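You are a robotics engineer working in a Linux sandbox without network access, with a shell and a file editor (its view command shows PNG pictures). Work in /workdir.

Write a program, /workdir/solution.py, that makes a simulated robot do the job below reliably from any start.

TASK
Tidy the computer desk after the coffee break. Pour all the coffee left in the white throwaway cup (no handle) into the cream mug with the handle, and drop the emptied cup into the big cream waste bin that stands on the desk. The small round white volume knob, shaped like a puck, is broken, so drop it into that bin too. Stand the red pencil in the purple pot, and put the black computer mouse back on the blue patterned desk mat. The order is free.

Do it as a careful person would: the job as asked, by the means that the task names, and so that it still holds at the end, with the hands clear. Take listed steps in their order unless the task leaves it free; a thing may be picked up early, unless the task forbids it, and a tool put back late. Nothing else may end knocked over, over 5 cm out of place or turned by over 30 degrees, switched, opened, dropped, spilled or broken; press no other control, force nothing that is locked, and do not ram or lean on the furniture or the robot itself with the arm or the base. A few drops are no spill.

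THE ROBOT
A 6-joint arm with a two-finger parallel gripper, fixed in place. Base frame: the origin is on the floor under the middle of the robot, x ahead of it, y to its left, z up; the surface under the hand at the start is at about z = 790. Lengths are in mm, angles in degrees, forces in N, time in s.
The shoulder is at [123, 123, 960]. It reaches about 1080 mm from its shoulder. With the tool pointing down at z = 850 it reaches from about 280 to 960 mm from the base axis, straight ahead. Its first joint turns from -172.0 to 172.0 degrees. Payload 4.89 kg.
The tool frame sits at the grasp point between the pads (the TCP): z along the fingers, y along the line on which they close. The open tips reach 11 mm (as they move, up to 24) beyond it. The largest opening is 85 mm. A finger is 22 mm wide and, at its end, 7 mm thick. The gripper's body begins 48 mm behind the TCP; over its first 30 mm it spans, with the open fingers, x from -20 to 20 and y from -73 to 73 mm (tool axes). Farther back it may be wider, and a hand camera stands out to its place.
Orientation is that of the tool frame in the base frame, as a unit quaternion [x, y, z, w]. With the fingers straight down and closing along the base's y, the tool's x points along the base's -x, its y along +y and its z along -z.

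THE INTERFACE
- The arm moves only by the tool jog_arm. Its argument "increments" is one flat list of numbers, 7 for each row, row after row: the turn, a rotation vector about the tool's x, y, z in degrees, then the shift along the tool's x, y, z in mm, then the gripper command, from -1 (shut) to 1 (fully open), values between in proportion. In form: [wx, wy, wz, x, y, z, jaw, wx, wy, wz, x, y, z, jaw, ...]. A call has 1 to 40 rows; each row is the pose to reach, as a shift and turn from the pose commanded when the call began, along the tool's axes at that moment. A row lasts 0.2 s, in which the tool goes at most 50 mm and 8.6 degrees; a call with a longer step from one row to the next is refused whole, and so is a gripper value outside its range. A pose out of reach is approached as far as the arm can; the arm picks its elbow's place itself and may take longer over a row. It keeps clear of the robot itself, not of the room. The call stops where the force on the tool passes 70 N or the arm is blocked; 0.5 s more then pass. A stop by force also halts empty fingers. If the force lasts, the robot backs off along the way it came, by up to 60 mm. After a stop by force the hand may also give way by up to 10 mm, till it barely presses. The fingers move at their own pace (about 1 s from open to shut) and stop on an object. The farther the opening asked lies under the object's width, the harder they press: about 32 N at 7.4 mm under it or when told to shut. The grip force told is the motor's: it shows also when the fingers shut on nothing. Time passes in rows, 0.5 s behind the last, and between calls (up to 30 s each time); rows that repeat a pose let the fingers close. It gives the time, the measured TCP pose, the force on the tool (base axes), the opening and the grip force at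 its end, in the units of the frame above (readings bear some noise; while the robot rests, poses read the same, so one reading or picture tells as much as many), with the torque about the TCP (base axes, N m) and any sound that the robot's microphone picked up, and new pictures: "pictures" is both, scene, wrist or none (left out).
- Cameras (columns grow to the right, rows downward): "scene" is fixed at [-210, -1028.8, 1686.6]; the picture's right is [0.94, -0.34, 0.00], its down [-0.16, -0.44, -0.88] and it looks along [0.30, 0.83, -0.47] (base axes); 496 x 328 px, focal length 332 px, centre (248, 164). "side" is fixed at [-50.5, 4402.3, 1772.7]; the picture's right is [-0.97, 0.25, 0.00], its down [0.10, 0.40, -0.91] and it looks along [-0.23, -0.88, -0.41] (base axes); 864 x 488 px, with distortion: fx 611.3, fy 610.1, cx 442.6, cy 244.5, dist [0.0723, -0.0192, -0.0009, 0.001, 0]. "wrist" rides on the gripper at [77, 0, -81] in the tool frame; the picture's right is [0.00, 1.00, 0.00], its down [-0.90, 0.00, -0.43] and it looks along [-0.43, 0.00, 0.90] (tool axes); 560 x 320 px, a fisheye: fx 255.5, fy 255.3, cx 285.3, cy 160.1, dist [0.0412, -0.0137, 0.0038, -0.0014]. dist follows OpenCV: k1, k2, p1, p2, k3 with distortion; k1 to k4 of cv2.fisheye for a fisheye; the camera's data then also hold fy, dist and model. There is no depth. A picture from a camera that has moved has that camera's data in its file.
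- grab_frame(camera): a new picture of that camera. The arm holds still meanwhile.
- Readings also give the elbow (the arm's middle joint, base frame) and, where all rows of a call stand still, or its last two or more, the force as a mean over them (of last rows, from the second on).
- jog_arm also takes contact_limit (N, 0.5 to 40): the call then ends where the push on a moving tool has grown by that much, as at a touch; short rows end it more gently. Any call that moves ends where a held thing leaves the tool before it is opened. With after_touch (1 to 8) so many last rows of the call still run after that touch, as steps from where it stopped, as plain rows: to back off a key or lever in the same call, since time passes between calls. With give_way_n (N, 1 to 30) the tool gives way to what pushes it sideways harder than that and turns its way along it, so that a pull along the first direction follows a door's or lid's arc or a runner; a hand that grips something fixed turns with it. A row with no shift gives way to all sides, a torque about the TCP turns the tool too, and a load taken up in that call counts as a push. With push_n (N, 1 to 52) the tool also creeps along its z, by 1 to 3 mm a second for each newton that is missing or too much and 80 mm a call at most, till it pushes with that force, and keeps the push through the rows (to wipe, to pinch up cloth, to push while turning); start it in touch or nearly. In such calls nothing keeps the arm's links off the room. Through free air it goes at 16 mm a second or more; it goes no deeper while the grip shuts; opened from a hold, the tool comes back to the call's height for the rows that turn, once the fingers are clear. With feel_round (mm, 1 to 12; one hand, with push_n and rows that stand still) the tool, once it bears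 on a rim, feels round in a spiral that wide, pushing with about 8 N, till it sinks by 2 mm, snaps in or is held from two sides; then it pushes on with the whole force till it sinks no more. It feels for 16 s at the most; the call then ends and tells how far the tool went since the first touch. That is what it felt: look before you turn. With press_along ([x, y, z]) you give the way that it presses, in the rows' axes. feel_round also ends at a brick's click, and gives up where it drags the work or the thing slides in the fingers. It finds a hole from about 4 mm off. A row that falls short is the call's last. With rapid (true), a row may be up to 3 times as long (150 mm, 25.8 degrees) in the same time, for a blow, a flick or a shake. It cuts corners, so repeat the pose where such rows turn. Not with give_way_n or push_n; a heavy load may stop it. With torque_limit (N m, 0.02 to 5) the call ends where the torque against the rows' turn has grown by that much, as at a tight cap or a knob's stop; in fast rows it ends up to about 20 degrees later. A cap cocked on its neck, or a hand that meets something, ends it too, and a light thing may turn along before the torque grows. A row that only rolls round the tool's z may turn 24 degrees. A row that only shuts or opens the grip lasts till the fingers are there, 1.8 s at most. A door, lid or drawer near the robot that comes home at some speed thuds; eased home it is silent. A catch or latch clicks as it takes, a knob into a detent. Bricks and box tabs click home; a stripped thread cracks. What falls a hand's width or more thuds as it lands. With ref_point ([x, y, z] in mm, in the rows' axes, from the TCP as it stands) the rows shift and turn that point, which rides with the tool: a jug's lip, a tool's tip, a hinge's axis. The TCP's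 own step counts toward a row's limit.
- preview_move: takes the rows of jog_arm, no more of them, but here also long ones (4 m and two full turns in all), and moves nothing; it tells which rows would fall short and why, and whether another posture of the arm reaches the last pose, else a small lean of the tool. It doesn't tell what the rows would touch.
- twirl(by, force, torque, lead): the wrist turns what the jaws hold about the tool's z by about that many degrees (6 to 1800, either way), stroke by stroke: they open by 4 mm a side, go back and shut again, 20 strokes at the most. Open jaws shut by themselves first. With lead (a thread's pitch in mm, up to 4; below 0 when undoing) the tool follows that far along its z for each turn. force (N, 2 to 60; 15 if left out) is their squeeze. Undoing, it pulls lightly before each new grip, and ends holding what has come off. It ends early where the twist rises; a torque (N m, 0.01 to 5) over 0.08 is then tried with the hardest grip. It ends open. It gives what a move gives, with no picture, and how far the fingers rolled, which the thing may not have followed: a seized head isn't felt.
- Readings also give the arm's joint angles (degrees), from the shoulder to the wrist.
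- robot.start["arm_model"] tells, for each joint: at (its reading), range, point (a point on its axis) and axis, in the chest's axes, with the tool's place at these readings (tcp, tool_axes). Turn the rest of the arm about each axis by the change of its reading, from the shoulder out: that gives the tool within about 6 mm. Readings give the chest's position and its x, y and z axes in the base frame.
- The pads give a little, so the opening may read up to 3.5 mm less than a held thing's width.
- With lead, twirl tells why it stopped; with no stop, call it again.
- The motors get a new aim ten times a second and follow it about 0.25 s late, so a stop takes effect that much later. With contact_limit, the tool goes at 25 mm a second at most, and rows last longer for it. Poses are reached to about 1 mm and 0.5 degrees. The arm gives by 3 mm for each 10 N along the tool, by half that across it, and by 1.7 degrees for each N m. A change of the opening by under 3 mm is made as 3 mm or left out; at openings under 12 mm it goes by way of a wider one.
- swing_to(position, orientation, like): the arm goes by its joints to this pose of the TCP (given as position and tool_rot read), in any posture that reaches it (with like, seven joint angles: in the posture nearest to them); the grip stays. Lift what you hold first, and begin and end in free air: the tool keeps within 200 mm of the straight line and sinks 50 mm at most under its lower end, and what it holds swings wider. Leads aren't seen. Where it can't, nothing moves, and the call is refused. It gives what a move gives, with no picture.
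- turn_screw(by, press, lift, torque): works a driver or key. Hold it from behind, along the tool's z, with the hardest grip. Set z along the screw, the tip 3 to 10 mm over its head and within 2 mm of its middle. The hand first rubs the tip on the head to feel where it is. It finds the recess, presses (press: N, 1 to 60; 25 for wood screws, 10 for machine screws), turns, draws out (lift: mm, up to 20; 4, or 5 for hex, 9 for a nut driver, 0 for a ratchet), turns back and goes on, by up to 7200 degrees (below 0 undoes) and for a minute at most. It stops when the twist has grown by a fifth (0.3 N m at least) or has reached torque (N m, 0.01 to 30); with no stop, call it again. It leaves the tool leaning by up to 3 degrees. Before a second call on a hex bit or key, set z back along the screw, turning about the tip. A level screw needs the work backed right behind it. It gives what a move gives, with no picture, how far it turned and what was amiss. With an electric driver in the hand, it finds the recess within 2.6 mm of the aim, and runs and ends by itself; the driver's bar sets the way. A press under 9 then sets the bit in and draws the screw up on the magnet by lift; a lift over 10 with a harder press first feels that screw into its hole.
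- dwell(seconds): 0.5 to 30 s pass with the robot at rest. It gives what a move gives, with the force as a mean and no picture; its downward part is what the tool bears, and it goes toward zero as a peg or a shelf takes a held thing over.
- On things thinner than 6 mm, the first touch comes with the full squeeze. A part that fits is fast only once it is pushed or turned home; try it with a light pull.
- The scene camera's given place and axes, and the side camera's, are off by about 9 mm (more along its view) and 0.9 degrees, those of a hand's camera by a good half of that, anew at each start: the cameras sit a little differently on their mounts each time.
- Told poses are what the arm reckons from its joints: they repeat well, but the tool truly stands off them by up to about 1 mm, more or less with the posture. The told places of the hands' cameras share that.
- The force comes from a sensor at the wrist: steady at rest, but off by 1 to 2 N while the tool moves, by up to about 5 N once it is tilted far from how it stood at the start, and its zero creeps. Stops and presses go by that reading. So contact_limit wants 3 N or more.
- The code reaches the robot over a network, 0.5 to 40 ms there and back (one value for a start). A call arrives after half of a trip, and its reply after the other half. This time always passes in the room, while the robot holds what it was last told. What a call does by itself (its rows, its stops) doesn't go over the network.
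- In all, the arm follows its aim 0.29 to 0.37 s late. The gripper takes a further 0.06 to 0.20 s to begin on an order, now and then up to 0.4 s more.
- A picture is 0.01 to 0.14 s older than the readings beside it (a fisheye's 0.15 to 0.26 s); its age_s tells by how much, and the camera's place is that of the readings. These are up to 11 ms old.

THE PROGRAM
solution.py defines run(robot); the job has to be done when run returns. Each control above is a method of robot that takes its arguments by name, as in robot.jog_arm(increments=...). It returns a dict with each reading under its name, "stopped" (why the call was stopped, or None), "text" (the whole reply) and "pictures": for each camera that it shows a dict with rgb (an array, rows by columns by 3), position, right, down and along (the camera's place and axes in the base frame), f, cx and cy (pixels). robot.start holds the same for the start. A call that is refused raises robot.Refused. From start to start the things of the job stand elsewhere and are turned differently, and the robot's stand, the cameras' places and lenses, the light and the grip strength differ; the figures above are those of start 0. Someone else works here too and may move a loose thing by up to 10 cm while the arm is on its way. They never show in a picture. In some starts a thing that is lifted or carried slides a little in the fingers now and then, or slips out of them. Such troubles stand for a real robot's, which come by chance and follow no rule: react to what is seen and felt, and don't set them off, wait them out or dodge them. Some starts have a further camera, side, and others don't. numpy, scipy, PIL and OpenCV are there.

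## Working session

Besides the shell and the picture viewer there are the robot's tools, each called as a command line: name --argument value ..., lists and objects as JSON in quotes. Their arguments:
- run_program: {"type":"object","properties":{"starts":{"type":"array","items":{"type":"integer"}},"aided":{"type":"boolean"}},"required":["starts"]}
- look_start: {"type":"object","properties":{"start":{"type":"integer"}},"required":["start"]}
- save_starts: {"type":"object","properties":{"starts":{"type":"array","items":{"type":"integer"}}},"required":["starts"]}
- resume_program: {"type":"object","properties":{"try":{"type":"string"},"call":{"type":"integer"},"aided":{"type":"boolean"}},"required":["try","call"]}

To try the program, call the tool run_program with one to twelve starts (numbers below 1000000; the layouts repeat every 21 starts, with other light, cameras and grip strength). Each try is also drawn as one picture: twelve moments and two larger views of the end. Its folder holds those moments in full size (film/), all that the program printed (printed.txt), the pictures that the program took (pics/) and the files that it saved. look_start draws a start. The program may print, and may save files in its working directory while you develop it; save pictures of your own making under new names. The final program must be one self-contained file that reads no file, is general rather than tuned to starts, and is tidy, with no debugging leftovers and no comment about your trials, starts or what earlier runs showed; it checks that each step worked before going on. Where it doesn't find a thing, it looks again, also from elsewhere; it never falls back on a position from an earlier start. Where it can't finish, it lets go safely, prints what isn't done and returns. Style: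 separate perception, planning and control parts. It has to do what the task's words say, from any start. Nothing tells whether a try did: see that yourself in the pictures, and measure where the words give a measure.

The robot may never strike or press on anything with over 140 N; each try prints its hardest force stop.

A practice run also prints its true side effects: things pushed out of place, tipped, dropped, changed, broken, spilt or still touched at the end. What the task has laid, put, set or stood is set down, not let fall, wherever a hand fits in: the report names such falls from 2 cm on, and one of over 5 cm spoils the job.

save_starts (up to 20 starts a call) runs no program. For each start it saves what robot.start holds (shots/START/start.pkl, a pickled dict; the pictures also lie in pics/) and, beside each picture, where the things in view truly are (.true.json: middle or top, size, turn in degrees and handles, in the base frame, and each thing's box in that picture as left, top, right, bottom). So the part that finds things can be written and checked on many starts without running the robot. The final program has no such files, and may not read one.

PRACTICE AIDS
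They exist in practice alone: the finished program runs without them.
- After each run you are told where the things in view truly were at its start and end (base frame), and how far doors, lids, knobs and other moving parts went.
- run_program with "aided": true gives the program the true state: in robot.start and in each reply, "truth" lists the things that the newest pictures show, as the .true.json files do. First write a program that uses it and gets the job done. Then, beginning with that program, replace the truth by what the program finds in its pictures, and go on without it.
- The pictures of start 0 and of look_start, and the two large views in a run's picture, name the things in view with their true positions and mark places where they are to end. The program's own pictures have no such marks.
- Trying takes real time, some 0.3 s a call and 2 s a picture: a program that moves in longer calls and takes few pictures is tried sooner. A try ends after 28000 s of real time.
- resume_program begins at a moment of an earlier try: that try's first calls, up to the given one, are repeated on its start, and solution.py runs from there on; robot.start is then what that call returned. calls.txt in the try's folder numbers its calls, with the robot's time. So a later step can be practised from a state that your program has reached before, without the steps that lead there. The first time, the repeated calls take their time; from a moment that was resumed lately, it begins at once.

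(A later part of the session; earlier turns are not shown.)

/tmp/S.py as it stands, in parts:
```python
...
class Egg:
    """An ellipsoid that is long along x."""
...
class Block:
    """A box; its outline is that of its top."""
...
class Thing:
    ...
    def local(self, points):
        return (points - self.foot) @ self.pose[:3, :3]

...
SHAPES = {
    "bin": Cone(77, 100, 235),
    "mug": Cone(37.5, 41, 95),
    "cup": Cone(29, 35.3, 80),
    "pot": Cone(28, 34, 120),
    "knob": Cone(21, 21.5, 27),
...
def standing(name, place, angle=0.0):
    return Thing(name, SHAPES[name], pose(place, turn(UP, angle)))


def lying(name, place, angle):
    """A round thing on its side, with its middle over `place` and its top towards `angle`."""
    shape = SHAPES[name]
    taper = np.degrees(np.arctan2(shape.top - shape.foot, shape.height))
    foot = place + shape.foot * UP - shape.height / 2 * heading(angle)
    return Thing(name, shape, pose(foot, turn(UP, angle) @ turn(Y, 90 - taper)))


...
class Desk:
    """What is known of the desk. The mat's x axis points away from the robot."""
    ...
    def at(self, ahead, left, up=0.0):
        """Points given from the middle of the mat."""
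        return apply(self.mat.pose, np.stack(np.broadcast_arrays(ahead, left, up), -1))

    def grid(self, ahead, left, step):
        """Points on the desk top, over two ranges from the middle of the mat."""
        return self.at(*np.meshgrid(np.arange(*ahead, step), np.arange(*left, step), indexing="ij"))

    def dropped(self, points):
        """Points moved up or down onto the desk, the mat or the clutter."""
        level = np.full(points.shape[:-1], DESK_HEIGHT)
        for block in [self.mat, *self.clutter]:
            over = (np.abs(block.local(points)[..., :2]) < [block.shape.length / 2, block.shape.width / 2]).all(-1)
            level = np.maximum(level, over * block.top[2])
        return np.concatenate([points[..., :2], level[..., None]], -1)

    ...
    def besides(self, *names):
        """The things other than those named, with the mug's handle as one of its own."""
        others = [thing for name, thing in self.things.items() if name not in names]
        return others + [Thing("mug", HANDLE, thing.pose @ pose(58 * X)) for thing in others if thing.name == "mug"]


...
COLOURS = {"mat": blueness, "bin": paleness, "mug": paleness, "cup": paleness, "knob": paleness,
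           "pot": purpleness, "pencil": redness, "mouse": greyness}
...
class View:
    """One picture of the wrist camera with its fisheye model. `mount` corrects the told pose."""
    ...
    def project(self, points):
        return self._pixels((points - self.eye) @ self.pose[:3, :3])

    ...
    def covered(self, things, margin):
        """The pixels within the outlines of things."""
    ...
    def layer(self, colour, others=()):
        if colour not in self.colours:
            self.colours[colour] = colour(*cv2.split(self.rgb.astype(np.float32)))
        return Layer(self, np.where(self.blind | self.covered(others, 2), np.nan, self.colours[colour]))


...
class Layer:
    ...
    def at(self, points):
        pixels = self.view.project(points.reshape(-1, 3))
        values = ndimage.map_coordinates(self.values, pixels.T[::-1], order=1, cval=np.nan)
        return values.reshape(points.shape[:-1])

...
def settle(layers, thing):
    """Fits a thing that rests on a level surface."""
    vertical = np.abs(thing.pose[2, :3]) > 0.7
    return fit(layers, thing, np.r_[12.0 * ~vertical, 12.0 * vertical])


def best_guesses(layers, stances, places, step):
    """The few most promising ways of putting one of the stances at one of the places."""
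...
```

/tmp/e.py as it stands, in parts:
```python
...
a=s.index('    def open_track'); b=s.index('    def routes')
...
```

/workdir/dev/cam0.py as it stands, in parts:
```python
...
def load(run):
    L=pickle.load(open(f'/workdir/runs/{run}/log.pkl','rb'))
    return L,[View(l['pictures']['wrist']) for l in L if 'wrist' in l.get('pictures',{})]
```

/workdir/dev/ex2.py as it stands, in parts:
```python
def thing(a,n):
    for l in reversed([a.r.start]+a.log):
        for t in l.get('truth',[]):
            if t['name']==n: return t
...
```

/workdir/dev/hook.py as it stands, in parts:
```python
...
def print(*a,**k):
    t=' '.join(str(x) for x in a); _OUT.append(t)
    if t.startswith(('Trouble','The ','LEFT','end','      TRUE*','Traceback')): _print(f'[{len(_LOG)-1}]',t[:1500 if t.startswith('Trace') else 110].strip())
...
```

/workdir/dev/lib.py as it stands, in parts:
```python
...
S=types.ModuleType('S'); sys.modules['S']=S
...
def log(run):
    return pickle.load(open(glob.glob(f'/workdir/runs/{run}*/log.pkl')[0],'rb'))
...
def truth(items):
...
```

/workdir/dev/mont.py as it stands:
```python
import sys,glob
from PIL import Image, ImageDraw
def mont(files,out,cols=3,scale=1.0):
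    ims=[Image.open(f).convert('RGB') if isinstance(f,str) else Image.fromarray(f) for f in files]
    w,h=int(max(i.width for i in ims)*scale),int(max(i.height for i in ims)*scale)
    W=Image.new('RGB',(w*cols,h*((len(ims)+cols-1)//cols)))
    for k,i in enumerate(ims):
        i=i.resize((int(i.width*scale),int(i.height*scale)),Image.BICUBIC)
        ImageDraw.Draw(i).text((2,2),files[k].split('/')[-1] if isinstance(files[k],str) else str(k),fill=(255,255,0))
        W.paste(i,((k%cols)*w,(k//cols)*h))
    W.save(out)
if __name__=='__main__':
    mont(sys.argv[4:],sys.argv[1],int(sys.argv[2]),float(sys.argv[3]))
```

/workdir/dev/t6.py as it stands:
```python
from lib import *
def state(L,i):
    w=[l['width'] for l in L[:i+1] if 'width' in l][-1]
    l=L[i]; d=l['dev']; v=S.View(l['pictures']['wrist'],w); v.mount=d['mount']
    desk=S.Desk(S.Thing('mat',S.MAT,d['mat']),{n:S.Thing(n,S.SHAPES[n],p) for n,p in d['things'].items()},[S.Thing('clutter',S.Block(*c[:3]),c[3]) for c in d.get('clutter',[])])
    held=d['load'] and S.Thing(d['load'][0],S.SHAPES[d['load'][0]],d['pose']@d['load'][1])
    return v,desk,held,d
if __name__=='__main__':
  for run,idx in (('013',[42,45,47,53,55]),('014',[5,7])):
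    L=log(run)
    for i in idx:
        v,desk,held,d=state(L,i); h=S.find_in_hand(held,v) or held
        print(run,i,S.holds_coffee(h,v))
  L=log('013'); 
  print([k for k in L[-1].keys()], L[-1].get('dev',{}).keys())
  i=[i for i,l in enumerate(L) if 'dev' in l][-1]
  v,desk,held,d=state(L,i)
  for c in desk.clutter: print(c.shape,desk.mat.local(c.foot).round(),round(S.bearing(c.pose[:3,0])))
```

View /workdir/view/a.png

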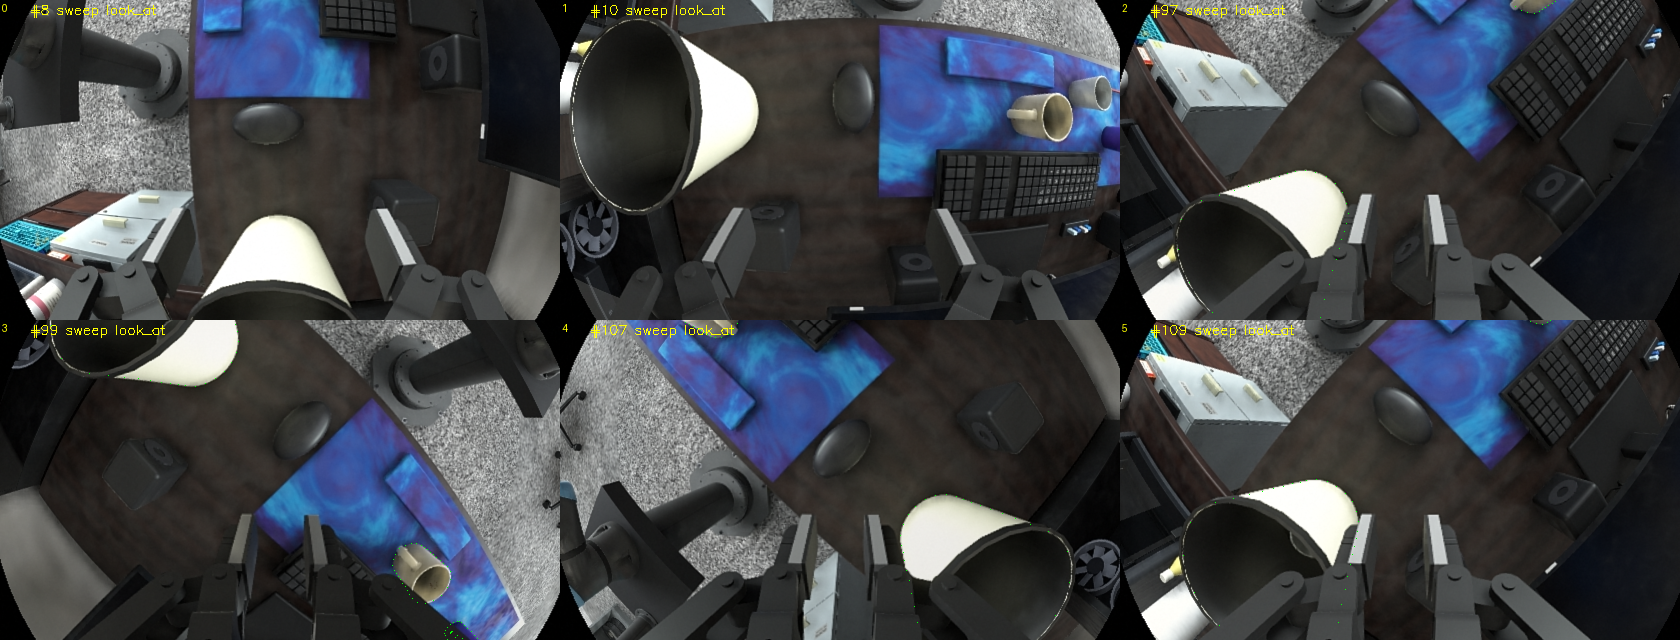

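View /workdir/view/b.png

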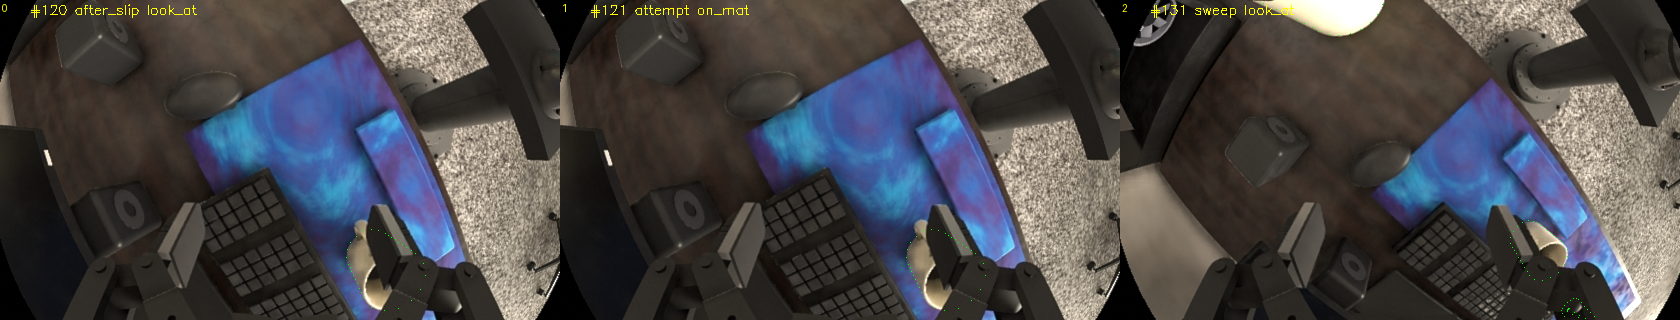

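```bash
cd /workdir/dev; cat > t27.py <<'E'
from lib import *
from t6 import state
import os
# collect mouse views with truth
data=[]
for run in sorted(glob.glob('/workdir/runs/0[12]*/log.pkl')):
    name=run.split('/')[-2]
    if name[:3]<'016': continue
    L=pickle.load(open(run,'rb'))
    idx=[i for i,l in enumerate(L) if 'dev' in l]
    mount=L[idx[-1]]['dev']['mount']
    for i in idx:
        v,desk,held,d=state(L,i) if L[i]['dev']['mat'] is not None else (None,)*4
        if v is None: continue
        T=truth(L[i].get('truth',[]))
        if 'mouse' in T and not (held and held.name=='mouse') and T['mouse']['c'][2]<815:
            v.mount=mount
            if i<=10:
                _,desk,_,_=state(L,[k for k in idx if k>10][0])
            m=S.standing('mouse',T['mouse']['c']-[0,0,19],T['mouse']['yaw'])
            px=v.project(m.middle)
            if 40<px[0]<520 and 20<px[1]<260 and np.linalg.norm(v.eye-m.middle)<620:
                data.append(dict(run=name,i=i,pic=L[i]['pictures']['wrist'],w=v.opening,mount=mount,mat=desk.mat.pose,things={n:t.pose for n,t in desk.things.items() if n!='mouse'},clutter=[(c.shape.length,c.shape.width,c.shape.height,c.pose) for c in desk.clutter],held=held and (held.name,held.pose),mouse=m.pose,caller=d['caller'][-2:]))
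pickle.dump(data,open('/tmp/mouse.pkl','wb')); print(len(data))
E
python3 t27.py
cat > t28.py <<'E'
from lib import *
D=pickle.load(open('/tmp/mouse.pkl','rb'))
def unpack(d):
    v=S.View(d['pic'],d['w']); v.mount=d['mount']
    desk=S.Desk(S.Thing('mat',S.MAT,d['mat']),{n:S.Thing(n,S.SHAPES[n],p) for n,p in d['things'].items()},[S.Thing('clutter',S.Block(*c[:3]),c[3]) for c in d['clutter']])
    held=[S.Thing(d['held'][0],S.SHAPES[d['held'][0]],d['held'][1])] if d['held'] else []
    return v,desk,held,S.Thing('mouse',S.SHAPES['mouse'],d['mouse'])
def supports():
    R={}
    for d in D:
        v,desk,held,m=unpack(d)
        s=S.settle([v.layer(S.COLOURS['mouse'],[*desk.besides(),*held])],m)
        if s.in_view>0.5: R.setdefault(d['run'],[]).append((d['i'],s.support,np.linalg.norm(s.thing.foot-m.foot)))
    return R
if __name__=='__main__':
    R=supports()
    for r,x in R.items(): print(r,' '.join(f"{s:.2f}" for i,s,e in x),'| maxerr %.1f'%max(e for i,s,e in x))
E
python3 t28.py
```

```text
552
016_start10 0.99 0.99 0.81 0.82 0.81 0.87 0.88 0.87 0.71 1.00 | maxerr 2.9
016_start11 0.95 0.90 0.79 0.85 0.85 0.90 0.94 | maxerr 2.9
016_start12 0.88 0.94 0.89 1.00 0.92 0.82 0.73 1.00 | maxerr 1.9
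016_start13 0.86 0.90 0.78 0.86 0.91 0.71 0.88 0.92 0.80 0.98 | maxerr 5.3
016_start14 0.85 0.99 0.98 0.93 0.95 0.93 0.81 1.00 | maxerr 2.2
016_start2 1.00 1.00 0.97 0.98 0.92 1.00 1.00 0.96 0.98 0.97 1.00 | maxerr 2.4
016_start8 0.94 0.93 0.91 0.98 0.95 0.96 0.90 0.84 1.00 | maxerr 1.6
016_start9 0.85 0.81 0.79 0.82 0.88 0.83 0.84 0.46 0.89 0.88 0.85 0.53 0.98 | maxerr 2.5
017_start0 0.90 0.88 0.75 0.88 0.98 0.84 0.77 0.83 0.90 1.00 | maxerr 3.3
017_start15 0.96 0.97 0.92 0.96 0.89 0.94 0.91 0.84 1.00 | maxerr 3.4
017_start16 0.97 1.00 1.00 1.00 1.00 0.97 0.92 1.00 | maxerr 1.3
017_start17 0.93 1.00 0.94 1.00 0.95 0.93 0.97 0.94 0.94 0.89 0.88 0.85 0.93 0.88 0.95 | maxerr 1.6
017_start18 0.93 0.97 0.81 0.95 0.84 0.87 0.84 0.87 0.97 | maxerr 6.2
017_start19 0.87 0.75 0.71 0.76 0.91 0.72 0.95 0.85 0.76 0.78 0.95 | maxerr 4.2
017_start2 1.00 1.00 0.98 0.96 1.00 1.00 1.00 0.97 0.94 0.98 1.00 | maxerr 2.4
017_start6 0.97 1.00 1.00 0.70 0.74 1.00 0.93 0.97 0.95 | maxerr 3.9
018_start0 0.92 0.91 0.78 0.86 0.90 0.78 0.83 0.84 1.00 1.00 1.00 1.00 1.00 1.00 1.00 0.98 1.00 | maxerr 2.2
018_start1 0.99 1.00 0.88 1.00 1.00 0.94 0.86 0.98 0.95 | maxerr 1.7
018_start21 0.76 0.81 0.84 0.76 0.87 0.75 0.79 0.81 1.00 | maxerr 1.3
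018_start22 0.99 0.90 0.94 0.99 0.92 0.97 0.92 0.86 0.99 0.93 0.79 0.44 0.95 0.93 0.75 0.46 0.92 0.88 0.72 0.41 0.95 0.93 0.77 0.46 0.94 0.93 0.91 0.69 0.86 0.74 0.71 0.88 0.95 | maxerr 7.9
018_start23 0.97 1.00 1.00 0.95 0.94 0.97 0.90 0.67 0.93 0.99 0.94 0.97 0.98 | maxerr 3.1
018_start3 0.99 0.90 0.86 0.87 0.87 0.91 1.00 | maxerr 1.9
018_start5 0.94 0.97 0.94 0.96 0.96 0.91 0.87 0.81 1.00 | maxerr 2.6
018_start7 1.00 0.93 0.91 0.85 0.73 0.92 0.78 0.91 0.76 0.83 0.94 | maxerr 4.7
019_start24 0.92 0.91 0.91 1.00 0.97 0.98 0.84 0.81 0.77 1.00 | maxerr 1.6
019_start25 0.88 0.94 0.94 1.00 1.00 0.89 0.81 0.89 1.00 | maxerr 2.8
019_start26 0.93 0.93 0.86 0.88 0.94 0.87 0.83 0.86 1.00 | maxerr 1.1
019_start27 1.00 0.92 0.89 0.80 0.76 0.93 0.83 0.66 0.96 | maxerr 4.7
019_start28 0.97 0.89 0.75 0.76 0.82 0.78 0.72 0.79 0.76 0.75 0.91 | maxerr 4.8
019_start29 0.88 0.88 0.81 0.89 0.90 0.88 1.00 0.99 1.00 0.98 1.00 | maxerr 2.2
019_start30 0.82 0.88 0.85 0.82 0.84 0.80 0.82 0.57 0.95 | maxerr 2.7
019_start7 0.95 0.82 0.96 0.89 0.76 0.94 0.69 0.89 0.73 0.76 0.92 | maxerr 6.2
020_start25 0.87 0.95 0.92 0.99 0.96 0.81 0.87 0.89 0.60 0.62 0.66 0.74 0.78 0.71 0.75 0.77 0.98 | maxerr 3.2
020_start29 0.85 0.84 0.89 0.89 0.95 0.88 0.92 0.91 0.84 1.00 | maxerr 4.0
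020_start31 0.97 0.95 0.91 0.97 0.95 0.90 0.95 0.91 0.98 | maxerr 2.7
020_start32 0.99 0.98 0.90 0.84 0.80 0.79 0.98 | maxerr 1.3
020_start33 0.93 0.98 0.95 0.88 0.88 0.97 1.00 | maxerr 1.2
020_start34 0.97 0.63 0.56 0.72 0.73 0.61 0.63 0.61 0.96 0.74 0.73 0.83 0.70 0.77 0.82 0.83 0.78 0.72 0.98 | maxerr 2.8
020_start35 0.89 1.00 0.94 0.93 0.94 0.93 0.85 0.69 1.00 | maxerr 3.2
020_start36 0.96 0.93 0.91 1.00 0.89 0.90 0.87 0.85 0.75 0.77 0.94 | maxerr 1.8
```

```bash
cd /workdir/dev; cat > t29.py <<'E'
from t28 import *
picks=[('020_start34',8),('020_start34',10),('020_start34',99),('020_start25',120),('019_start28',None),('017_start19',None),('018_start21',None),('016_start2',None)]
def crop(v,m,img,k=3,r=60):
    px=v.project(m.middle); M=np.array([[k,0,k*(r-px[0])],[0,k,k*(r-px[1])]],float)
    return cv2.warpAffine(img,M,(2*r*k,2*r*k),flags=cv2.INTER_LINEAR)
if __name__=='__main__':
  ims=[];rows=[[],[],[]]
  for run,i in picks:
    d=[d for d in D if d['run']==run and (d['i']==i or (i is None and d['i']==10))][0]
    v,desk,held,m=unpack(d)
    g=v.layer(S.greyness).values
    r,gg,b=cv2.split(cv2.GaussianBlur(v.rgb.astype(np.float32),(0,0),1.2))
    w=np.log((r+3)/(b+3))
    inner=v.covered([m],0); inn=cv2.erode(inner.astype(np.uint8),np.ones((7,7)))>0; out=(cv2.dilate(inner.astype(np.uint8),np.ones((25,25)))>0)&~(cv2.dilate(inner.astype(np.uint8),np.ones((7,7)))>0)&(w>-.3)
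    print(run,i,'mouse',np.percentile(w[inn],[10,50,90]).round(2),np.median(v.rgb[inn],0),'desk',np.percentile(w[out],[10,50,90]).round(2),np.median(v.rgb[out],0))
    rows[0].append(crop(v,m,np.clip(v.rgb*2.5,0,255).astype(np.uint8),2,55))
    rows[1].append(crop(v,m,cv2.cvtColor(np.clip(np.nan_to_num(g)*80+180,0,255).astype(np.uint8),cv2.COLOR_GRAY2RGB),2,55))
  mont(rows[0]+rows[1],'/workdir/view/a.png',8,1.0)
E
python3 t29.py
```

```text
020_start34 8 mouse [-0.06  0.    0.08] [56. 57. 54.] desk [0.11 0.15 0.19] [52. 49. 44.]
020_start34 10 mouse [-0.06  0.02  0.1 ] [55. 56. 54.] desk [0.11 0.15 0.19] [52. 48. 44.]
020_start34 99 mouse [-0.06  0.02  0.08] [52. 53. 50.] desk [0.12 0.15 0.18] [50. 47. 43.]
020_start25 120 mouse [0.13 0.17 0.21] [64. 60. 54.] desk [0.22 0.28 0.32] [63. 55. 48.]
019_start28 None mouse [0.09 0.13 0.19] [70. 67. 60.] desk [0.22 0.25 0.3 ] [64. 58. 49.]
017_start19 None mouse [-0.07 -0.    0.09] [62. 63. 61.] desk [0.08 0.13 0.17] [55. 51. 48.]
018_start21 None mouse [0.   0.06 0.12] [46. 46. 42.] desk [0.16 0.19 0.23] [46.  41.5 38. ]
016_start2 None mouse [0.01 0.04 0.07] [42. 41. 40.] desk [0.16 0.22 0.27] [38. 33. 30.]
```

View /workdir/view/a.png

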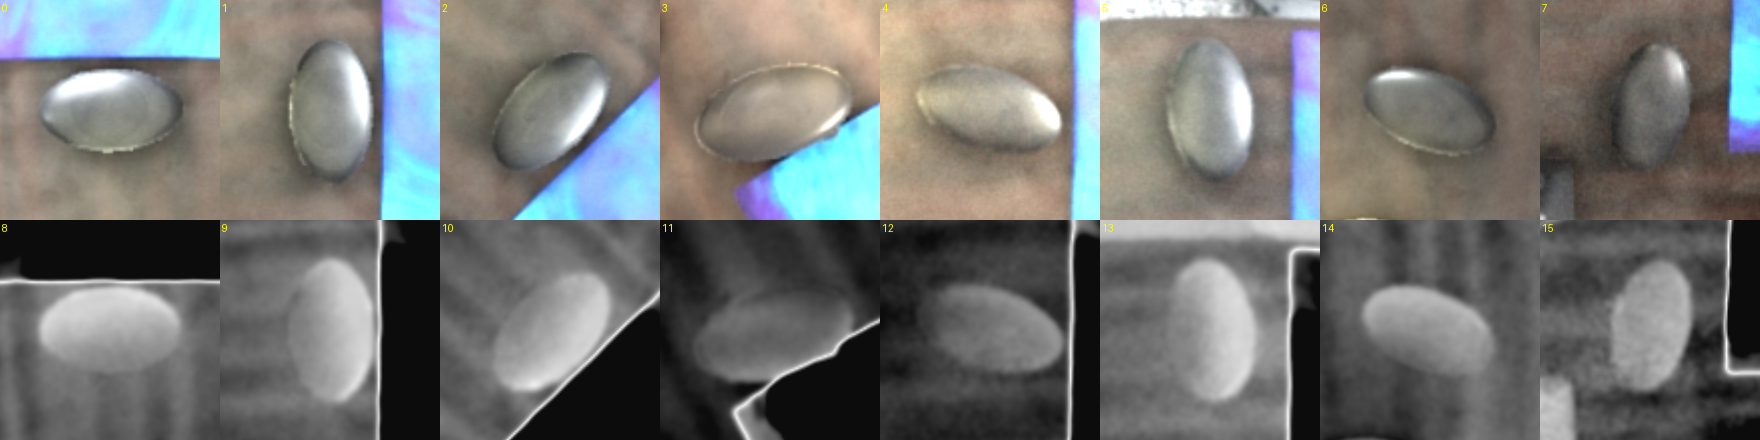

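```bash
cd /workdir/dev; cat > t30.py <<'E'
from t28 import *
import t29
def mk(kb,kg,cap=0.6,blur=1.2):
    def grey(r,g,b):
        r,g,b=(np.log(cv2.GaussianBlur(c,(0,0),blur)+3) for c in (r,g,b))
        warm=kb*(r-b)+kg*(r-g)
        return -np.minimum(np.maximum(warm,6*(b-r-0.3)),cap*6)
    return grey
V={'old':S.greyness,'6,4':mk(6,4),'4,8':mk(4,8),'2,12':mk(2,12),'0,14':mk(0,14),'4,12':mk(4,12)}
if __name__=='__main__':
  for n,f in V.items():
    S.COLOURS['mouse']=f
    R=supports(); a=np.array([(s,e) for x in R.values() for i,s,e in x])
    print(n,'support pct 1,5,25,50',np.percentile(a[:,0],[1,5,25,50]).round(2),'<.72',(a[:,0]<.72).sum(),'of',len(a),'err 50,95,max',np.percentile(a[:,1],[50,95,100]).round(1))
E
python3 t30.py
```

```text
old support pct 1,5,25,50 [0.48 0.71 0.83 0.91] <.72 30 of 434 err 50,95,max [1.3 3.3 7.9]
6,4 support pct 1,5,25,50 [0.58 0.77 0.89 0.95] <.72 14 of 435 err 50,95,max [1.3 3.3 7.1]
4,8 support pct 1,5,25,50 [0.56 0.77 0.9  0.95] <.72 10 of 435 err 50,95,max [1.2 3.3 7.3]
2,12 support pct 1,5,25,50 [0.61 0.78 0.9  0.95] <.72 11 of 434 err 50,95,max [1.2 3.2 7.3]
0,14 support pct 1,5,25,50 [0.61 0.77 0.88 0.94] <.72 14 of 434 err 50,95,max [1.2 3.2 7.9]
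4,12 support pct 1,5,25,50 [0.64 0.79 0.91 0.96] <.72 9 of 434 err 50,95,max [1.2 3.2 7.2]
```

```bash
cd /workdir/dev; cat > t31.py <<'E'
from t30 import *
import sys
rng=np.random.default_rng(0)
sub=[d for d in D if d['i'] in (8,10)][::2]+[d for d in D if d['i']>10][::12]
V['3,9']=mk(3,9); V['4,12,b1.5']=mk(4,12,blur=1.5)
print(len(sub))
for n in sys.argv[1:]:
    S.COLOURS['mouse']=V[n]; F=[];E=[]; rng=np.random.default_rng(0); hit=0; tot=0
    for d in sub:
        v,desk,held,m=unpack(d)
        big=S.Thing('x',S.Egg(140,90,50),m.pose)
        lay=[v.layer(V[n],[*desk.besides(),*held,big])]
        places=desk.dropped(desk.grid(*S.DESK_TOP,9)).reshape(-1,3)
        places=places[np.linalg.norm(places-v.eye,axis=1)<750]
        st=[S.standing('mouse',0*S.UP,a) for a in range(0,180,20)]
        ss=[S.settle(lay,g) for g in S.best_guesses(lay,st,places,9)]
        ss=[s for s in ss if s.in_view>.3]
        if ss:
            b=max(ss,key=lambda s:s.support); F.append(b.support)
            if b.support>.68: print('   ',d['run'],d['i'],round(b.support,2),round(b.in_view,2),desk.mat.local(b.thing.foot).round())
        for k in range(6):
            g=S.standing('mouse',desk.dropped(desk.at(rng.uniform(-100,130),rng.uniform(-600,-460))),rng.uniform(0,180))
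            s=S.settle(lay,g)
            if s.in_view>.6: E.append(s.support)
    print(n,'false best 50,90,max',np.percentile(F,[50,90,100]).round(2),'empty 50,90,max',np.percentile(E,[50,90,100]).round(2),len(E))
E
(timeout 560 python3 t31.py old 3,9 > /tmp/a.txt 2>&1 &) ; timeout 560 python3 t31.py 4,12 4,12,b1.5; sleep 3; cat /tmp/a.txt
```

```text
75
    016_start10 8 0.73 1.0 [-113. -369.    3.]
    016_start11 8 0.88 0.36 [-194. -744.    0.]
    016_start12 8 0.73 1.0 [-113. -368.    3.]
    016_start2 8 0.74 0.64 [ 156. -862.    0.]
    016_start8 8 0.74 0.47 [ 188. -863.    0.]
    016_start9 8 0.97 0.4 [-190. -732.    0.]
    017_start0 8 0.79 0.4 [ 205. -664.    0.]
    017_start15 8 0.74 1.0 [-113. -368.    3.]
    017_start16 8 0.77 0.4 [ 182. -673.    0.]
    017_start17 8 0.72 0.4 [ 162. -490.    0.]
    017_start18 8 0.77 0.55 [  91. -278.   31.]
    017_start2 8 0.71 0.58 [ 157. -862.    0.]
    017_start6 8 0.76 1.0 [-113. -367.    3.]
    018_start0 8 0.76 0.58 [ 195. -658.    0.]
    018_start1 8 0.72 1.0 [-113. -368.    3.]
    018_start21 10 0.75 0.65 [  15. -468.    0.]
    018_start23 10 0.79 0.47 [-84.  -9.   3.]
    018_start3 10 0.85 0.45 [-83. -10.   3.]
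    018_start7 10 0.9 0.47 [-80. -13.   3.]
    019_start24 10 0.89 0.47 [-79. -15.   3.]
    019_start25 10 0.77 0.43 [-191. -658.    0.]
    019_start26 10 0.8 0.45 [-82. -14.   3.]
    019_start27 10 0.8 0.48 [-77. -26.   3.]
    019_start28 10 0.91 0.47 [-79. -15.   3.]
    019_start29 10 0.83 0.45 [-82. -11.   3.]
    019_start30 10 0.83 0.41 [ 154. -866.    0.]
    019_start7 10 0.95 0.45 [-79. -14.   3.]
    020_start25 10 0.74 0.44 [-191. -658.    0.]
    020_start29 10 0.8 0.45 [-82. -12.   3.]
    020_start31 10 0.86 0.45 [-80. -13.   3.]
    020_start32 10 0.83 0.45 [-76. -21.   3.]
    020_start33 10 0.94 0.43 [-75. -28.  15.]
    020_start34 10 0.73 0.47 [-83. -10.   3.]
    020_start35 10 0.8 0.5 [-83. -11.   3.]
    020_start36 10 0.87 0.47 [-79. -17.   3.]
    016_start10 25 0.78 1.0 [-128. -382.    3.]
    016_start11 32 1.0 0.3 [ -49. -259.    3.]
    016_start12 107 0.78 0.52 [-91.  -9.   3.]
    016_start14 134 0.69 0.39 [ -19. -352.    3.]
    016_start9 32 0.76 0.35 [ -72. -483.    0.]
    017_start15 54 0.75 0.88 [ 181. -868.    0.]
    017_start17 80 0.77 0.32 [ 176. -672.    0.]
    017_start18 62 0.76 0.68 [-109. -384.    3.]
    017_start19 92 0.84 0.47 [-117. -229.   15.]
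    017_start2 107 0.74 0.44 [-172. -321.    0.]
    018_start0 61 0.79 0.38 [  11. -471.    0.]
    018_start0 145 0.79 0.43 [  40. -197.    3.]
    018_start21 12 0.87 0.41 [ 195. -651.    0.]
    018_start22 29 0.78 0.76 [-110. -215.   15.]
    018_start22 115 0.81 0.49 [ -79. -869.    0.]
    018_start22 146 0.86 0.3 [ -31. -359.    3.]
    018_start3 64 0.76 0.31 [ -79. -390.    3.]
    018_start5 68 0.87 0.3 [ 181. -705.    0.]
    018_start7 139 0.72 0.39 [ -36. -472.    0.]
    019_start24 109 0.7 0.55 [-110.  -22.    3.]
    019_start26 54 0.71 0.7 [ 205. -587.    0.]
    019_start27 92 0.69 0.34 [ -27. -645.    0.]
    019_start28 107 0.69 0.59 [-12.  70.   3.]
    019_start29 126 0.95 0.46 [  -8. -629.    0.]
    019_start30 107 0.69 0.51 [  82. -223.   31.]
    020_start25 49 0.93 0.32 [  96. -803.    0.]
    020_start25 136 0.9 0.33 [ -62. -667.    0.]
    020_start29 113 0.87 0.34 [   9. -646.    0.]
    020_start32 25 0.7 0.91 [ 200. -586.    0.]
    020_start34 112 0.86 0.31 [-90.  -5.   3.]
    020_start35 96 0.77 0.49 [ -86. -213.   15.]
    020_start36 102 0.84 0.52 [  47. -190.    3.]
4,12 false best 50,90,max [0.77 0.9  1.  ] empty 50,90,max [0.28 0.42 0.8 ] 253
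    016_start10 8 0.72 1.0 [-113. -369.    3.]
    016_start11 8 0.89 0.36 [-193. -742.    0.]
    016_start12 8 0.73 1.0 [-113. -369.    3.]
    016_start14 8 0.79 0.62 [ 149. -871.    0.]
    016_start2 8 0.69 0.45 [  80. -454.    0.]
    016_start9 8 0.97 0.39 [-190. -731.    0.]
    017_start0 8 0.79 0.4 [ 205. -664.    0.]
    017_start15 8 0.73 1.0 [-113. -368.    3.]
    017_start16 8 0.78 0.4 [ 182. -673.    0.]
    017_start17 8 0.72 0.44 [  81. -456.    0.]
    017_start18 8 0.76 0.52 [-121. -853.    0.]
    017_start2 8 0.75 0.45 [  78. -455.    0.]
    017_start6 8 0.76 1.0 [-113. -367.    3.]
    018_start0 8 0.71 0.49 [ 197. -660.    0.]
    018_start1 8 0.89 0.37 [-120. -851.    0.]
    018_start21 10 0.75 0.65 [  15. -468.    0.]
    018_start23 10 0.81 0.47 [-84.  -9.   3.]
    018_start3 10 0.84 0.34 [-56. -10.   3.]
    018_start7 10 0.9 0.49 [-83. -11.   3.]
    019_start24 10 0.93 0.47 [-80. -15.   3.]
    019_start25 10 0.81 0.43 [-191. -658.    0.]
    019_start26 10 0.8 0.45 [-82. -13.   3.]
    019_start27 10 0.8 0.46 [-76. -25.   3.]
    019_start28 10 0.93 0.47 [-79. -15.   3.]
    019_start29 10 0.82 0.45 [-82. -11.   3.]
    019_start30 10 0.83 0.47 [-81. -12.   3.]
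    019_start7 10 0.89 0.49 [-83. -10.   3.]
    020_start25 10 0.74 0.44 [-190. -658.    0.]
    020_start29 10 0.9 0.45 [-74. -32.  15.]
    020_start31 10 0.9 0.45 [-80. -13.   3.]
    020_start32 10 0.87 0.45 [-76. -21.   3.]
    020_start33 10 0.86 0.45 [-82. -13.   3.]
    020_start34 10 0.72 0.47 [-84. -10.   3.]
    020_start35 10 0.77 0.5 [-83. -11.   3.]
    020_start36 10 0.84 0.47 [-80. -17.   3.]
    016_start10 25 0.79 1.0 [-128. -382.    3.]
    016_start11 32 0.88 0.34 [  92. -296.   31.]
    016_start12 107 0.75 0.53 [-91.  -8.   3.]
    016_start14 134 0.69 0.39 [ -19. -352.    3.]
    017_start0 25 0.8 0.64 [  23. -469.    0.]
    017_start15 54 0.81 0.87 [ 181. -868.    0.]
    017_start16 91 0.74 0.48 [ 121. -135.   31.]
    017_start17 80 0.85 0.34 [ 173. -711.    0.]
    017_start18 62 0.76 0.68 [-109. -384.    3.]
    017_start19 92 0.84 0.44 [ -85. -235.   15.]
    017_start2 107 0.68 0.45 [-172. -328.    0.]
    018_start0 61 0.82 0.37 [  11. -471.    0.]
    018_start0 145 0.82 0.42 [  40. -195.    3.]
    018_start21 12 0.89 0.4 [ 194. -651.    0.]
    018_start22 29 0.85 0.75 [-110. -214.   15.]
    018_start22 115 0.78 0.48 [ -79. -870.    0.]
    018_start22 146 0.8 0.3 [ -31. -360.    3.]
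    018_start3 64 0.81 0.31 [ -79. -390.    3.]
    018_start5 68 0.87 0.3 [ 182. -703.    0.]
    019_start24 109 0.7 0.51 [-115.  -37.   15.]
    019_start26 54 0.7 0.42 [ 100. -706.    0.]
    019_start27 92 0.73 0.35 [ -27. -645.    0.]
    019_start28 107 0.78 0.56 [-43. 149.   3.]
    019_start29 126 0.95 0.46 [  -8. -629.    0.]
    019_start30 107 0.72 0.51 [  82. -223.   31.]
    020_start25 49 1.0 0.32 [  93. -808.    0.]
    020_start25 136 0.95 0.33 [ -62. -667.    0.]
    020_start29 113 0.91 0.34 [  10. -647.    0.]
    020_start32 25 0.69 0.89 [ 200. -585.    0.]
    020_start34 112 0.86 0.31 [-89.  -5.   3.]
    020_start35 96 0.8 0.38 [-101. -235.   15.]
    020_start36 102 0.87 0.52 [  48. -190.    3.]
4,12,b1.5 false best 50,90,max [0.8 0.9 1. ] empty 50,90,max [0.25 0.4  0.83] 251
75
    016_start11 8 1.0 0.33 [-192. -729.    0.]
    016_start9 8 0.95 0.4 [-192. -735.    0.]
    017_start0 8 0.77 0.37 [-201. -642.    0.]
    017_start18 8 0.76 0.52 [-122. -854.    0.]
    017_start2 8 0.72 0.55 [ 158. -865.    0.]
    018_start0 8 0.71 0.39 [-201. -642.    0.]
    018_start23 10 0.86 0.42 [-78. -10.   3.]
    018_start3 10 0.78 0.44 [-78.  -7.   3.]
    018_start7 10 0.87 0.47 [-79. -10.   3.]
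    019_start24 10 0.86 0.45 [-82. -11.   3.]
    019_start25 10 0.83 0.47 [-82. -11.   3.]
    019_start26 10 0.83 0.44 [-75. -22.   3.]
    019_start27 10 0.75 0.48 [-79. -20.   3.]
    019_start28 10 0.89 0.47 [-82. -11.   3.]
    019_start29 10 0.69 0.42 [-76. -13.   3.]
    019_start30 10 0.82 0.45 [-81.  -9.   3.]
    019_start7 10 0.87 0.45 [-79. -10.   3.]
    020_start25 10 0.74 0.44 [-191. -658.    0.]
    020_start29 10 0.74 0.43 [-76. -14.   3.]
    020_start31 10 0.87 0.43 [-78. -11.   3.]
    020_start32 10 0.86 0.44 [-76. -25.   3.]
    020_start33 10 0.94 0.43 [-75. -27.  15.]
    020_start34 10 0.71 0.4 [-76.  -6.   3.]
    020_start35 10 0.8 0.47 [-82.  -9.   3.]
    020_start36 10 0.87 0.47 [-80. -17.   3.]
    016_start10 25 0.75 1.0 [-126. -217.   15.]
    016_start11 32 0.89 0.33 [-156. -845.    0.]
    016_start12 107 0.73 0.42 [-116.  -39.   15.]
    016_start2 108 0.7 0.59 [ -96. -200.   15.]
    017_start0 25 0.77 0.62 [  25. -471.    0.]
    017_start18 62 0.9 0.31 [ 115. -325.   31.]
    017_start19 92 0.78 0.4 [-126. -225.   15.]
    017_start2 107 0.79 0.33 [-79. 110.   3.]
    018_start21 12 0.88 0.4 [ 195. -651.    0.]
    018_start22 29 0.75 0.7 [-114. -209.   15.]
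    018_start22 115 0.78 0.48 [ -80. -870.    0.]
    018_start23 47 0.75 0.37 [-185. -409.    0.]
    018_start3 64 0.82 0.3 [ -79. -390.    3.]
    018_start5 68 0.91 0.31 [ 160. -799.    0.]
    019_start24 109 0.71 0.5 [-124.  -22.    3.]
    019_start28 107 0.82 0.69 [-103.  -14.    3.]
    020_start25 49 0.85 0.34 [ 102. -793.    0.]
    020_start25 136 0.76 0.3 [ -61. -683.    0.]
    020_start35 96 0.81 0.45 [ -90. -207.   15.]
    020_start36 102 0.79 0.37 [ 194. -861.    0.]
old false best 50,90,max [0.74 0.88 1.  ] empty 50,90,max [0.03 0.18 0.8 ] 245
    016_start10 8 0.73 1.0 [-113. -369.    3.]
    016_start11 8 1.0 0.33 [-192. -729.    0.]
    016_start12 8 0.73 1.0 [-113. -368.    3.]
    016_start2 8 0.69 0.47 [  79. -454.    0.]
    016_start8 8 0.69 0.48 [ 193. -866.    0.]
    016_start9 8 1.0 0.39 [-191. -732.    0.]
    017_start0 8 0.76 0.4 [ 205. -664.    0.]
    017_start15 8 0.73 1.0 [-113. -368.    3.]
    017_start16 8 0.69 0.45 [  82. -454.    0.]
    017_start17 8 0.69 0.44 [  82. -456.    0.]
    017_start18 8 0.79 0.51 [-121. -853.    0.]
    017_start2 8 0.74 0.58 [ 157. -862.    0.]
    017_start6 8 0.74 1.0 [-113. -367.    3.]
    018_start0 8 0.73 0.56 [ 196. -659.    0.]
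    018_start1 8 0.72 1.0 [-113. -368.    3.]
    018_start23 10 0.79 0.47 [-84.  -9.   3.]
    018_start3 10 0.85 0.45 [-83. -10.   3.]
    018_start7 10 0.9 0.47 [-80. -13.   3.]
    019_start24 10 0.89 0.47 [-79. -15.   3.]
    019_start25 10 0.72 0.43 [-191. -658.    0.]
    019_start26 10 0.8 0.45 [-82. -14.   3.]
    019_start27 10 0.8 0.48 [-77. -26.   3.]
    019_start28 10 0.91 0.47 [-79. -15.   3.]
    019_start29 10 0.83 0.45 [-82. -11.   3.]
    019_start30 10 0.83 0.47 [-81. -12.   3.]
    019_start7 10 0.95 0.45 [-79. -14.   3.]
    020_start25 10 0.77 0.44 [-191. -658.    0.]
    020_start29 10 0.81 0.46 [-74. -36.  15.]
    020_start31 10 0.89 0.45 [-80. -13.   3.]
    020_start32 10 0.83 0.45 [-76. -21.   3.]
    020_start33 10 0.94 0.43 [-75. -28.  15.]
    020_start34 10 0.73 0.47 [-83. -10.   3.]
    020_start35 10 0.8 0.5 [-83. -11.   3.]
    020_start36 10 0.84 0.47 [-79. -17.   3.]
    016_start10 25 0.76 1.0 [-128. -382.    3.]
    016_start11 32 1.0 0.3 [ -49. -259.    3.]
    016_start12 107 0.78 0.52 [-91.  -9.   3.]
    016_start14 134 0.7 0.39 [  -9. -383.    3.]
    017_start0 25 0.82 0.62 [  25. -471.    0.]
    017_start15 54 0.75 0.88 [ 181. -868.    0.]
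    017_start18 62 0.8 0.68 [-109. -384.    3.]
    017_start19 92 0.84 0.47 [-117. -229.   15.]
    018_start0 61 0.81 0.38 [  11. -471.    0.]
    018_start0 145 0.79 0.43 [  40. -195.    3.]
    018_start21 12 0.86 0.4 [ 193. -651.    0.]
    018_start22 29 0.78 0.76 [-110. -215.   15.]
    018_start22 115 0.79 0.49 [ -79. -869.    0.]
    018_start22 146 0.86 0.3 [ -31. -359.    3.]
    018_start5 68 0.81 0.33 [ 163. -790.    0.]
    019_start24 109 0.7 0.55 [-110.  -22.    3.]
    019_start26 54 0.76 0.41 [ 100. -704.    0.]
    019_start27 92 0.69 0.51 [ 178. -606.    0.]
    019_start28 107 0.69 0.59 [-12.  70.   3.]
    019_start29 126 0.93 0.46 [  -8. -629.    0.]
    019_start30 107 0.69 0.51 [  82. -223.   31.]
    020_start25 49 1.0 0.33 [  93. -809.    0.]
    020_start25 136 0.95 0.33 [ -62. -667.    0.]
    020_start29 113 0.83 0.34 [   9. -646.    0.]
    020_start34 112 0.86 0.31 [-90.  -5.   3.]
    020_start35 96 0.77 0.49 [ -86. -213.   15.]
    020_start36 102 0.7 0.32 [ 171. -856.    0.]
3,9 false best 50,90,max [0.77 0.92 1.  ] empty 50,90,max [0.21 0.37 0.81] 252
```

```bash
cd /workdir/dev; cat > t32.py <<'E'
from t28 import *
import sys
from scipy import ndimage
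def mk(kb,kg,cap,op,blur=1.2):
    def grey(r,g,b):
        r,g,b=(np.log(cv2.GaussianBlur(c,(0,0),blur)+3) for c in (r,g,b))
        t=np.maximum(kb*(r-b)+kg*(r-g),6*(2*b-r-g)-2)
        v=-np.minimum(t,cap)
        return ndimage.grey_opening(v,op) if op else v
    return grey
V={'old':S.greyness,'a':mk(4,12,3.5,5),'b':mk(4,12,3.5,7),'c':mk(4,8,3,7),'d':mk(4,8,3,7,1.5),'e':mk(3,9,3,9)}
sub=[d for d in D if d['i'] in (8,10)][::2]+[d for d in D if d['i']>10][::12]
if __name__=='__main__':
 for n in sys.argv[1:]:
    S.COLOURS['mouse']=V[n]; F=[];E=[]; rng=np.random.default_rng(0)
    R=supports(); a=np.array([(s,e) for x in R.values() for i,s,e in x])
    print(n,'true pct 1,5,25,50',np.percentile(a[:,0],[1,5,25,50]).round(2),'<.72',(a[:,0]<.72).sum(),'err',np.percentile(a[:,1],[50,95,100]).round(1))
    for d in sub:
        v,desk,held,m=unpack(d)
        big=S.Thing('x',S.Egg(140,90,50),m.pose)
        lay=[v.layer(V[n],[*desk.besides(),*held,big])]
        places=desk.dropped(desk.grid(*S.DESK_TOP,9)).reshape(-1,3)
        places=places[np.linalg.norm(places-v.eye,axis=1)<750]
        st=[S.standing('mouse',0*S.UP,a) for a in range(0,180,20)]
        for g in S.best_guesses(lay,st,places,9):
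            s=S.settle(lay,g); F.append((s.support,s.in_view))
        for k in range(6):
            g=S.standing('mouse',desk.dropped(desk.at(rng.uniform(-100,130),rng.uniform(-600,-460))),rng.uniform(0,180))
            s=S.settle(lay,g)
            if s.in_view>.6: E.append(s.support)
    F=np.array(F)
    print('   false',' '.join(f"iv>{t}: n{(F[F[:,1]>t,0]>.72).sum()} max{F[F[:,1]>t,0].max():.2f}" for t in (.3,.6,.75,.9)),'empty 50,90,max',np.percentile(E,[50,90,100]).round(2))
E
(timeout 560 python3 t32.py old a b > /tmp/a.txt 2>&1 &) ; timeout 560 python3 t32.py c d e; sleep 5; cat /tmp/a.txt
```

```text
c true pct 1,5,25,50 [0.41 0.73 0.89 0.95] <.72 20 err [ 1.3  3.2 13.7]
   false iv>0.3: n43 max1.00 iv>0.6: n4 max0.79 iv>0.75: n0 max0.66 iv>0.9: n0 max0.66 empty 50,90,max [0.16 0.3  0.51]
d true pct 1,5,25,50 [0.43 0.72 0.88 0.95] <.72 22 err [ 1.4  3.3 12.5]
   false iv>0.3: n37 max1.00 iv>0.6: n2 max0.78 iv>0.75: n0 max0.65 iv>0.9: n0 max0.63 empty 50,90,max [0.14 0.29 0.43]
e true pct 1,5,25,50 [0.38 0.69 0.88 0.94] <.72 25 err [ 1.3  3.4 14.4]
   false iv>0.3: n40 max1.00 iv>0.6: n2 max0.76 iv>0.75: n1 max0.73 iv>0.9: n0 max0.71 empty 50,90,max [0.14 0.3  0.4 ]
old true pct 1,5,25,50 [0.48 0.71 0.83 0.91] <.72 30 err [1.3 3.3 7.9]
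   false iv>0.3: n63 max1.00 iv>0.6: n4 max0.82 iv>0.75: n1 max0.75 iv>0.9: n1 max0.75 empty 50,90,max [0.03 0.18 0.8 ]
a true pct 1,5,25,50 [0.55 0.76 0.91 0.96] <.72 16 err [ 1.3  3.2 13.3]
   false iv>0.3: n40 max0.95 iv>0.6: n2 max0.85 iv>0.75: n1 max0.85 iv>0.9: n0 max0.65 empty 50,90,max [0.24 0.38 0.58]
b true pct 1,5,25,50 [0.49 0.74 0.91 0.96] <.72 16 err [ 1.3  3.1 15.4]
   false iv>0.3: n49 max0.97 iv>0.6: n5 max0.84 iv>0.75: n0 max0.70 iv>0.9: n0 max0.65 empty 50,90,max [0.21 0.36 0.47]
```

```bash
cd /workdir/dev; cat > t33.py <<'E'
import t32
from t32 import *
V.update({'f':mk(4,8,3,0),'g':mk(4,10,3.2,0),'h':mk(4,8,3,3),'i':mk(5,7,3,0,1.5)})
src=open('t32.py').read().split("if __name__=='__main__':")[1]
exec('if 1:'+src)
E
(timeout 560 python3 t33.py f g > /tmp/a.txt 2>&1 &) ; timeout 560 python3 t33.py h i; sleep 5; cat /tmp/a.txt
```

```text
h true pct 1,5,25,50 [0.56 0.76 0.9  0.95] <.72 12 err [ 1.3  3.1 11.9]
   false iv>0.3: n39 max0.97 iv>0.6: n5 max0.79 iv>0.75: n1 max0.73 iv>0.9: n0 max0.63 empty 50,90,max [0.19 0.35 0.71]
i true pct 1,5,25,50 [0.59 0.77 0.9  0.96] <.72 12 err [1.3 3.2 7.2]
   false iv>0.3: n38 max1.00 iv>0.6: n3 max0.82 iv>0.75: n1 max0.74 iv>0.9: n0 max0.65 empty 50,90,max [0.16 0.33 0.82]
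f true pct 1,5,25,50 [0.62 0.78 0.9  0.95] <.72 9 err [1.3 3.2 6.8]
   false iv>0.3: n39 max1.00 iv>0.6: n3 max0.75 iv>0.75: n1 max0.75 iv>0.9: n0 max0.64 empty 50,90,max [0.2  0.36 0.81]
g true pct 1,5,25,50 [0.64 0.78 0.91 0.95] <.72 9 err [1.2 3.2 6.8]
   false iv>0.3: n38 max0.97 iv>0.6: n4 max0.78 iv>0.75: n1 max0.77 iv>0.9: n0 max0.66 empty 50,90,max [0.24 0.39 0.79]
```

```bash
cd /workdir/dev; cat > t34.py <<'E'
from lib import *
from t6 import state
import sys
name=sys.argv[1]; F=[]; rng=np.random.default_rng(1); t0=time.time()
runs=sorted(glob.glob('/workdir/runs/0[12]*/log.pkl')); runs=[r for r in runs if r.split('/')[-2][:3]>='018']
for run in runs:
    L=pickle.load(open(run,'rb'))
    idx=[i for i,l in enumerate(L) if 'dev' in l and l['dev']['mat'] is not None and i>10]
    after=[i for i in idx if name not in L[i]['dev']['things'] and not (L[i]['dev']['load'] and L[i]['dev']['load'][0]==name) and i>70 and L[i]['dev']['pose'][2,3]>930]
    for i in rng.permutation(after)[:3]:
        v,desk,held,d=state(L,i)
        lay=[v.layer(S.COLOURS[name],[*desk.besides(name),*([held] if held else [])])]
        places=desk.dropped(desk.grid(*S.DESK_TOP,9)).reshape(-1,3)
        places=places[np.linalg.norm(places-v.eye,axis=1)<750]
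        for top in (0,1):
            st=[S.standing(name,0*S.UP,0)]+([S.lying(name,0*S.UP,a) for a in range(0,360 if name=='cup' else 180,30)] if top else [])
            for g in S.best_guesses(lay,st,places,9):
                s=S.settle(lay,g); F.append((s.support,s.in_view,*desk.mat.local(s.thing.foot)[:2],top))
F=np.array(F)
print(name,len(F),' '.join(f"iv>{t}: n{(F[F[:,1]>t,0]>.72).sum()} max{F[F[:,1]>t,0].max():.2f}" for t in (.3,.6,.75,.9)),round(time.time()-t0))
print(F[(F[:,1]>.75)&(F[:,0]>.72)].round(2)[:14].tolist())
E
(timeout 560 python3 t34.py knob > /tmp/a.txt 2>&1 &) ; timeout 560 python3 t34.py cup; sleep 5; cat /tmp/a.txt
```

```text
cup 576 iv>0.3: n48 max1.00 iv>0.6: n8 max0.82 iv>0.75: n8 max0.82 iv>0.9: n7 max0.80 163
[[0.82, 0.89, 163.11, 418.9, 1.0], [0.8, 1.0, 160.29, 417.66, 1.0], [0.77, 1.0, 160.65, 418.59, 1.0], [0.72, 1.0, 162.14, 417.81, 1.0], [0.73, 1.0, 159.84, 416.96, 1.0], [0.73, 1.0, 160.52, 416.95, 1.0], [0.76, 1.0, 152.15, 4.8, 1.0], [0.73, 1.0, 160.33, 415.32, 1.0]]
knob 576 iv>0.3: n62 max0.96 iv>0.6: n34 max0.91 iv>0.75: n27 max0.91 iv>0.9: n24 max0.91 124
[[0.76, 1.0, 192.24, 299.04, 0.0], [0.75, 1.0, 187.71, 286.7, 1.0], [0.8, 1.0, 187.16, 286.09, 1.0], [0.78, 1.0, 186.97, 285.93, 1.0], [0.77, 1.0, 197.9, 226.43, 1.0], [0.75, 0.8, 204.66, 251.74, 1.0], [0.73, 1.0, 187.78, 286.48, 1.0], [0.77, 1.0, 199.83, 233.72, 1.0], [0.75, 1.0, 177.71, 287.33, 1.0], [0.76, 1.0, 180.31, 291.23, 1.0], [0.75, 1.0, 176.74, 292.02, 1.0], [0.91, 1.0, 84.6, -311.31, 1.0], [0.76, 1.0, 187.94, 309.7, 0.0], [0.81, 1.0, 189.74, 292.39, 1.0]]
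```

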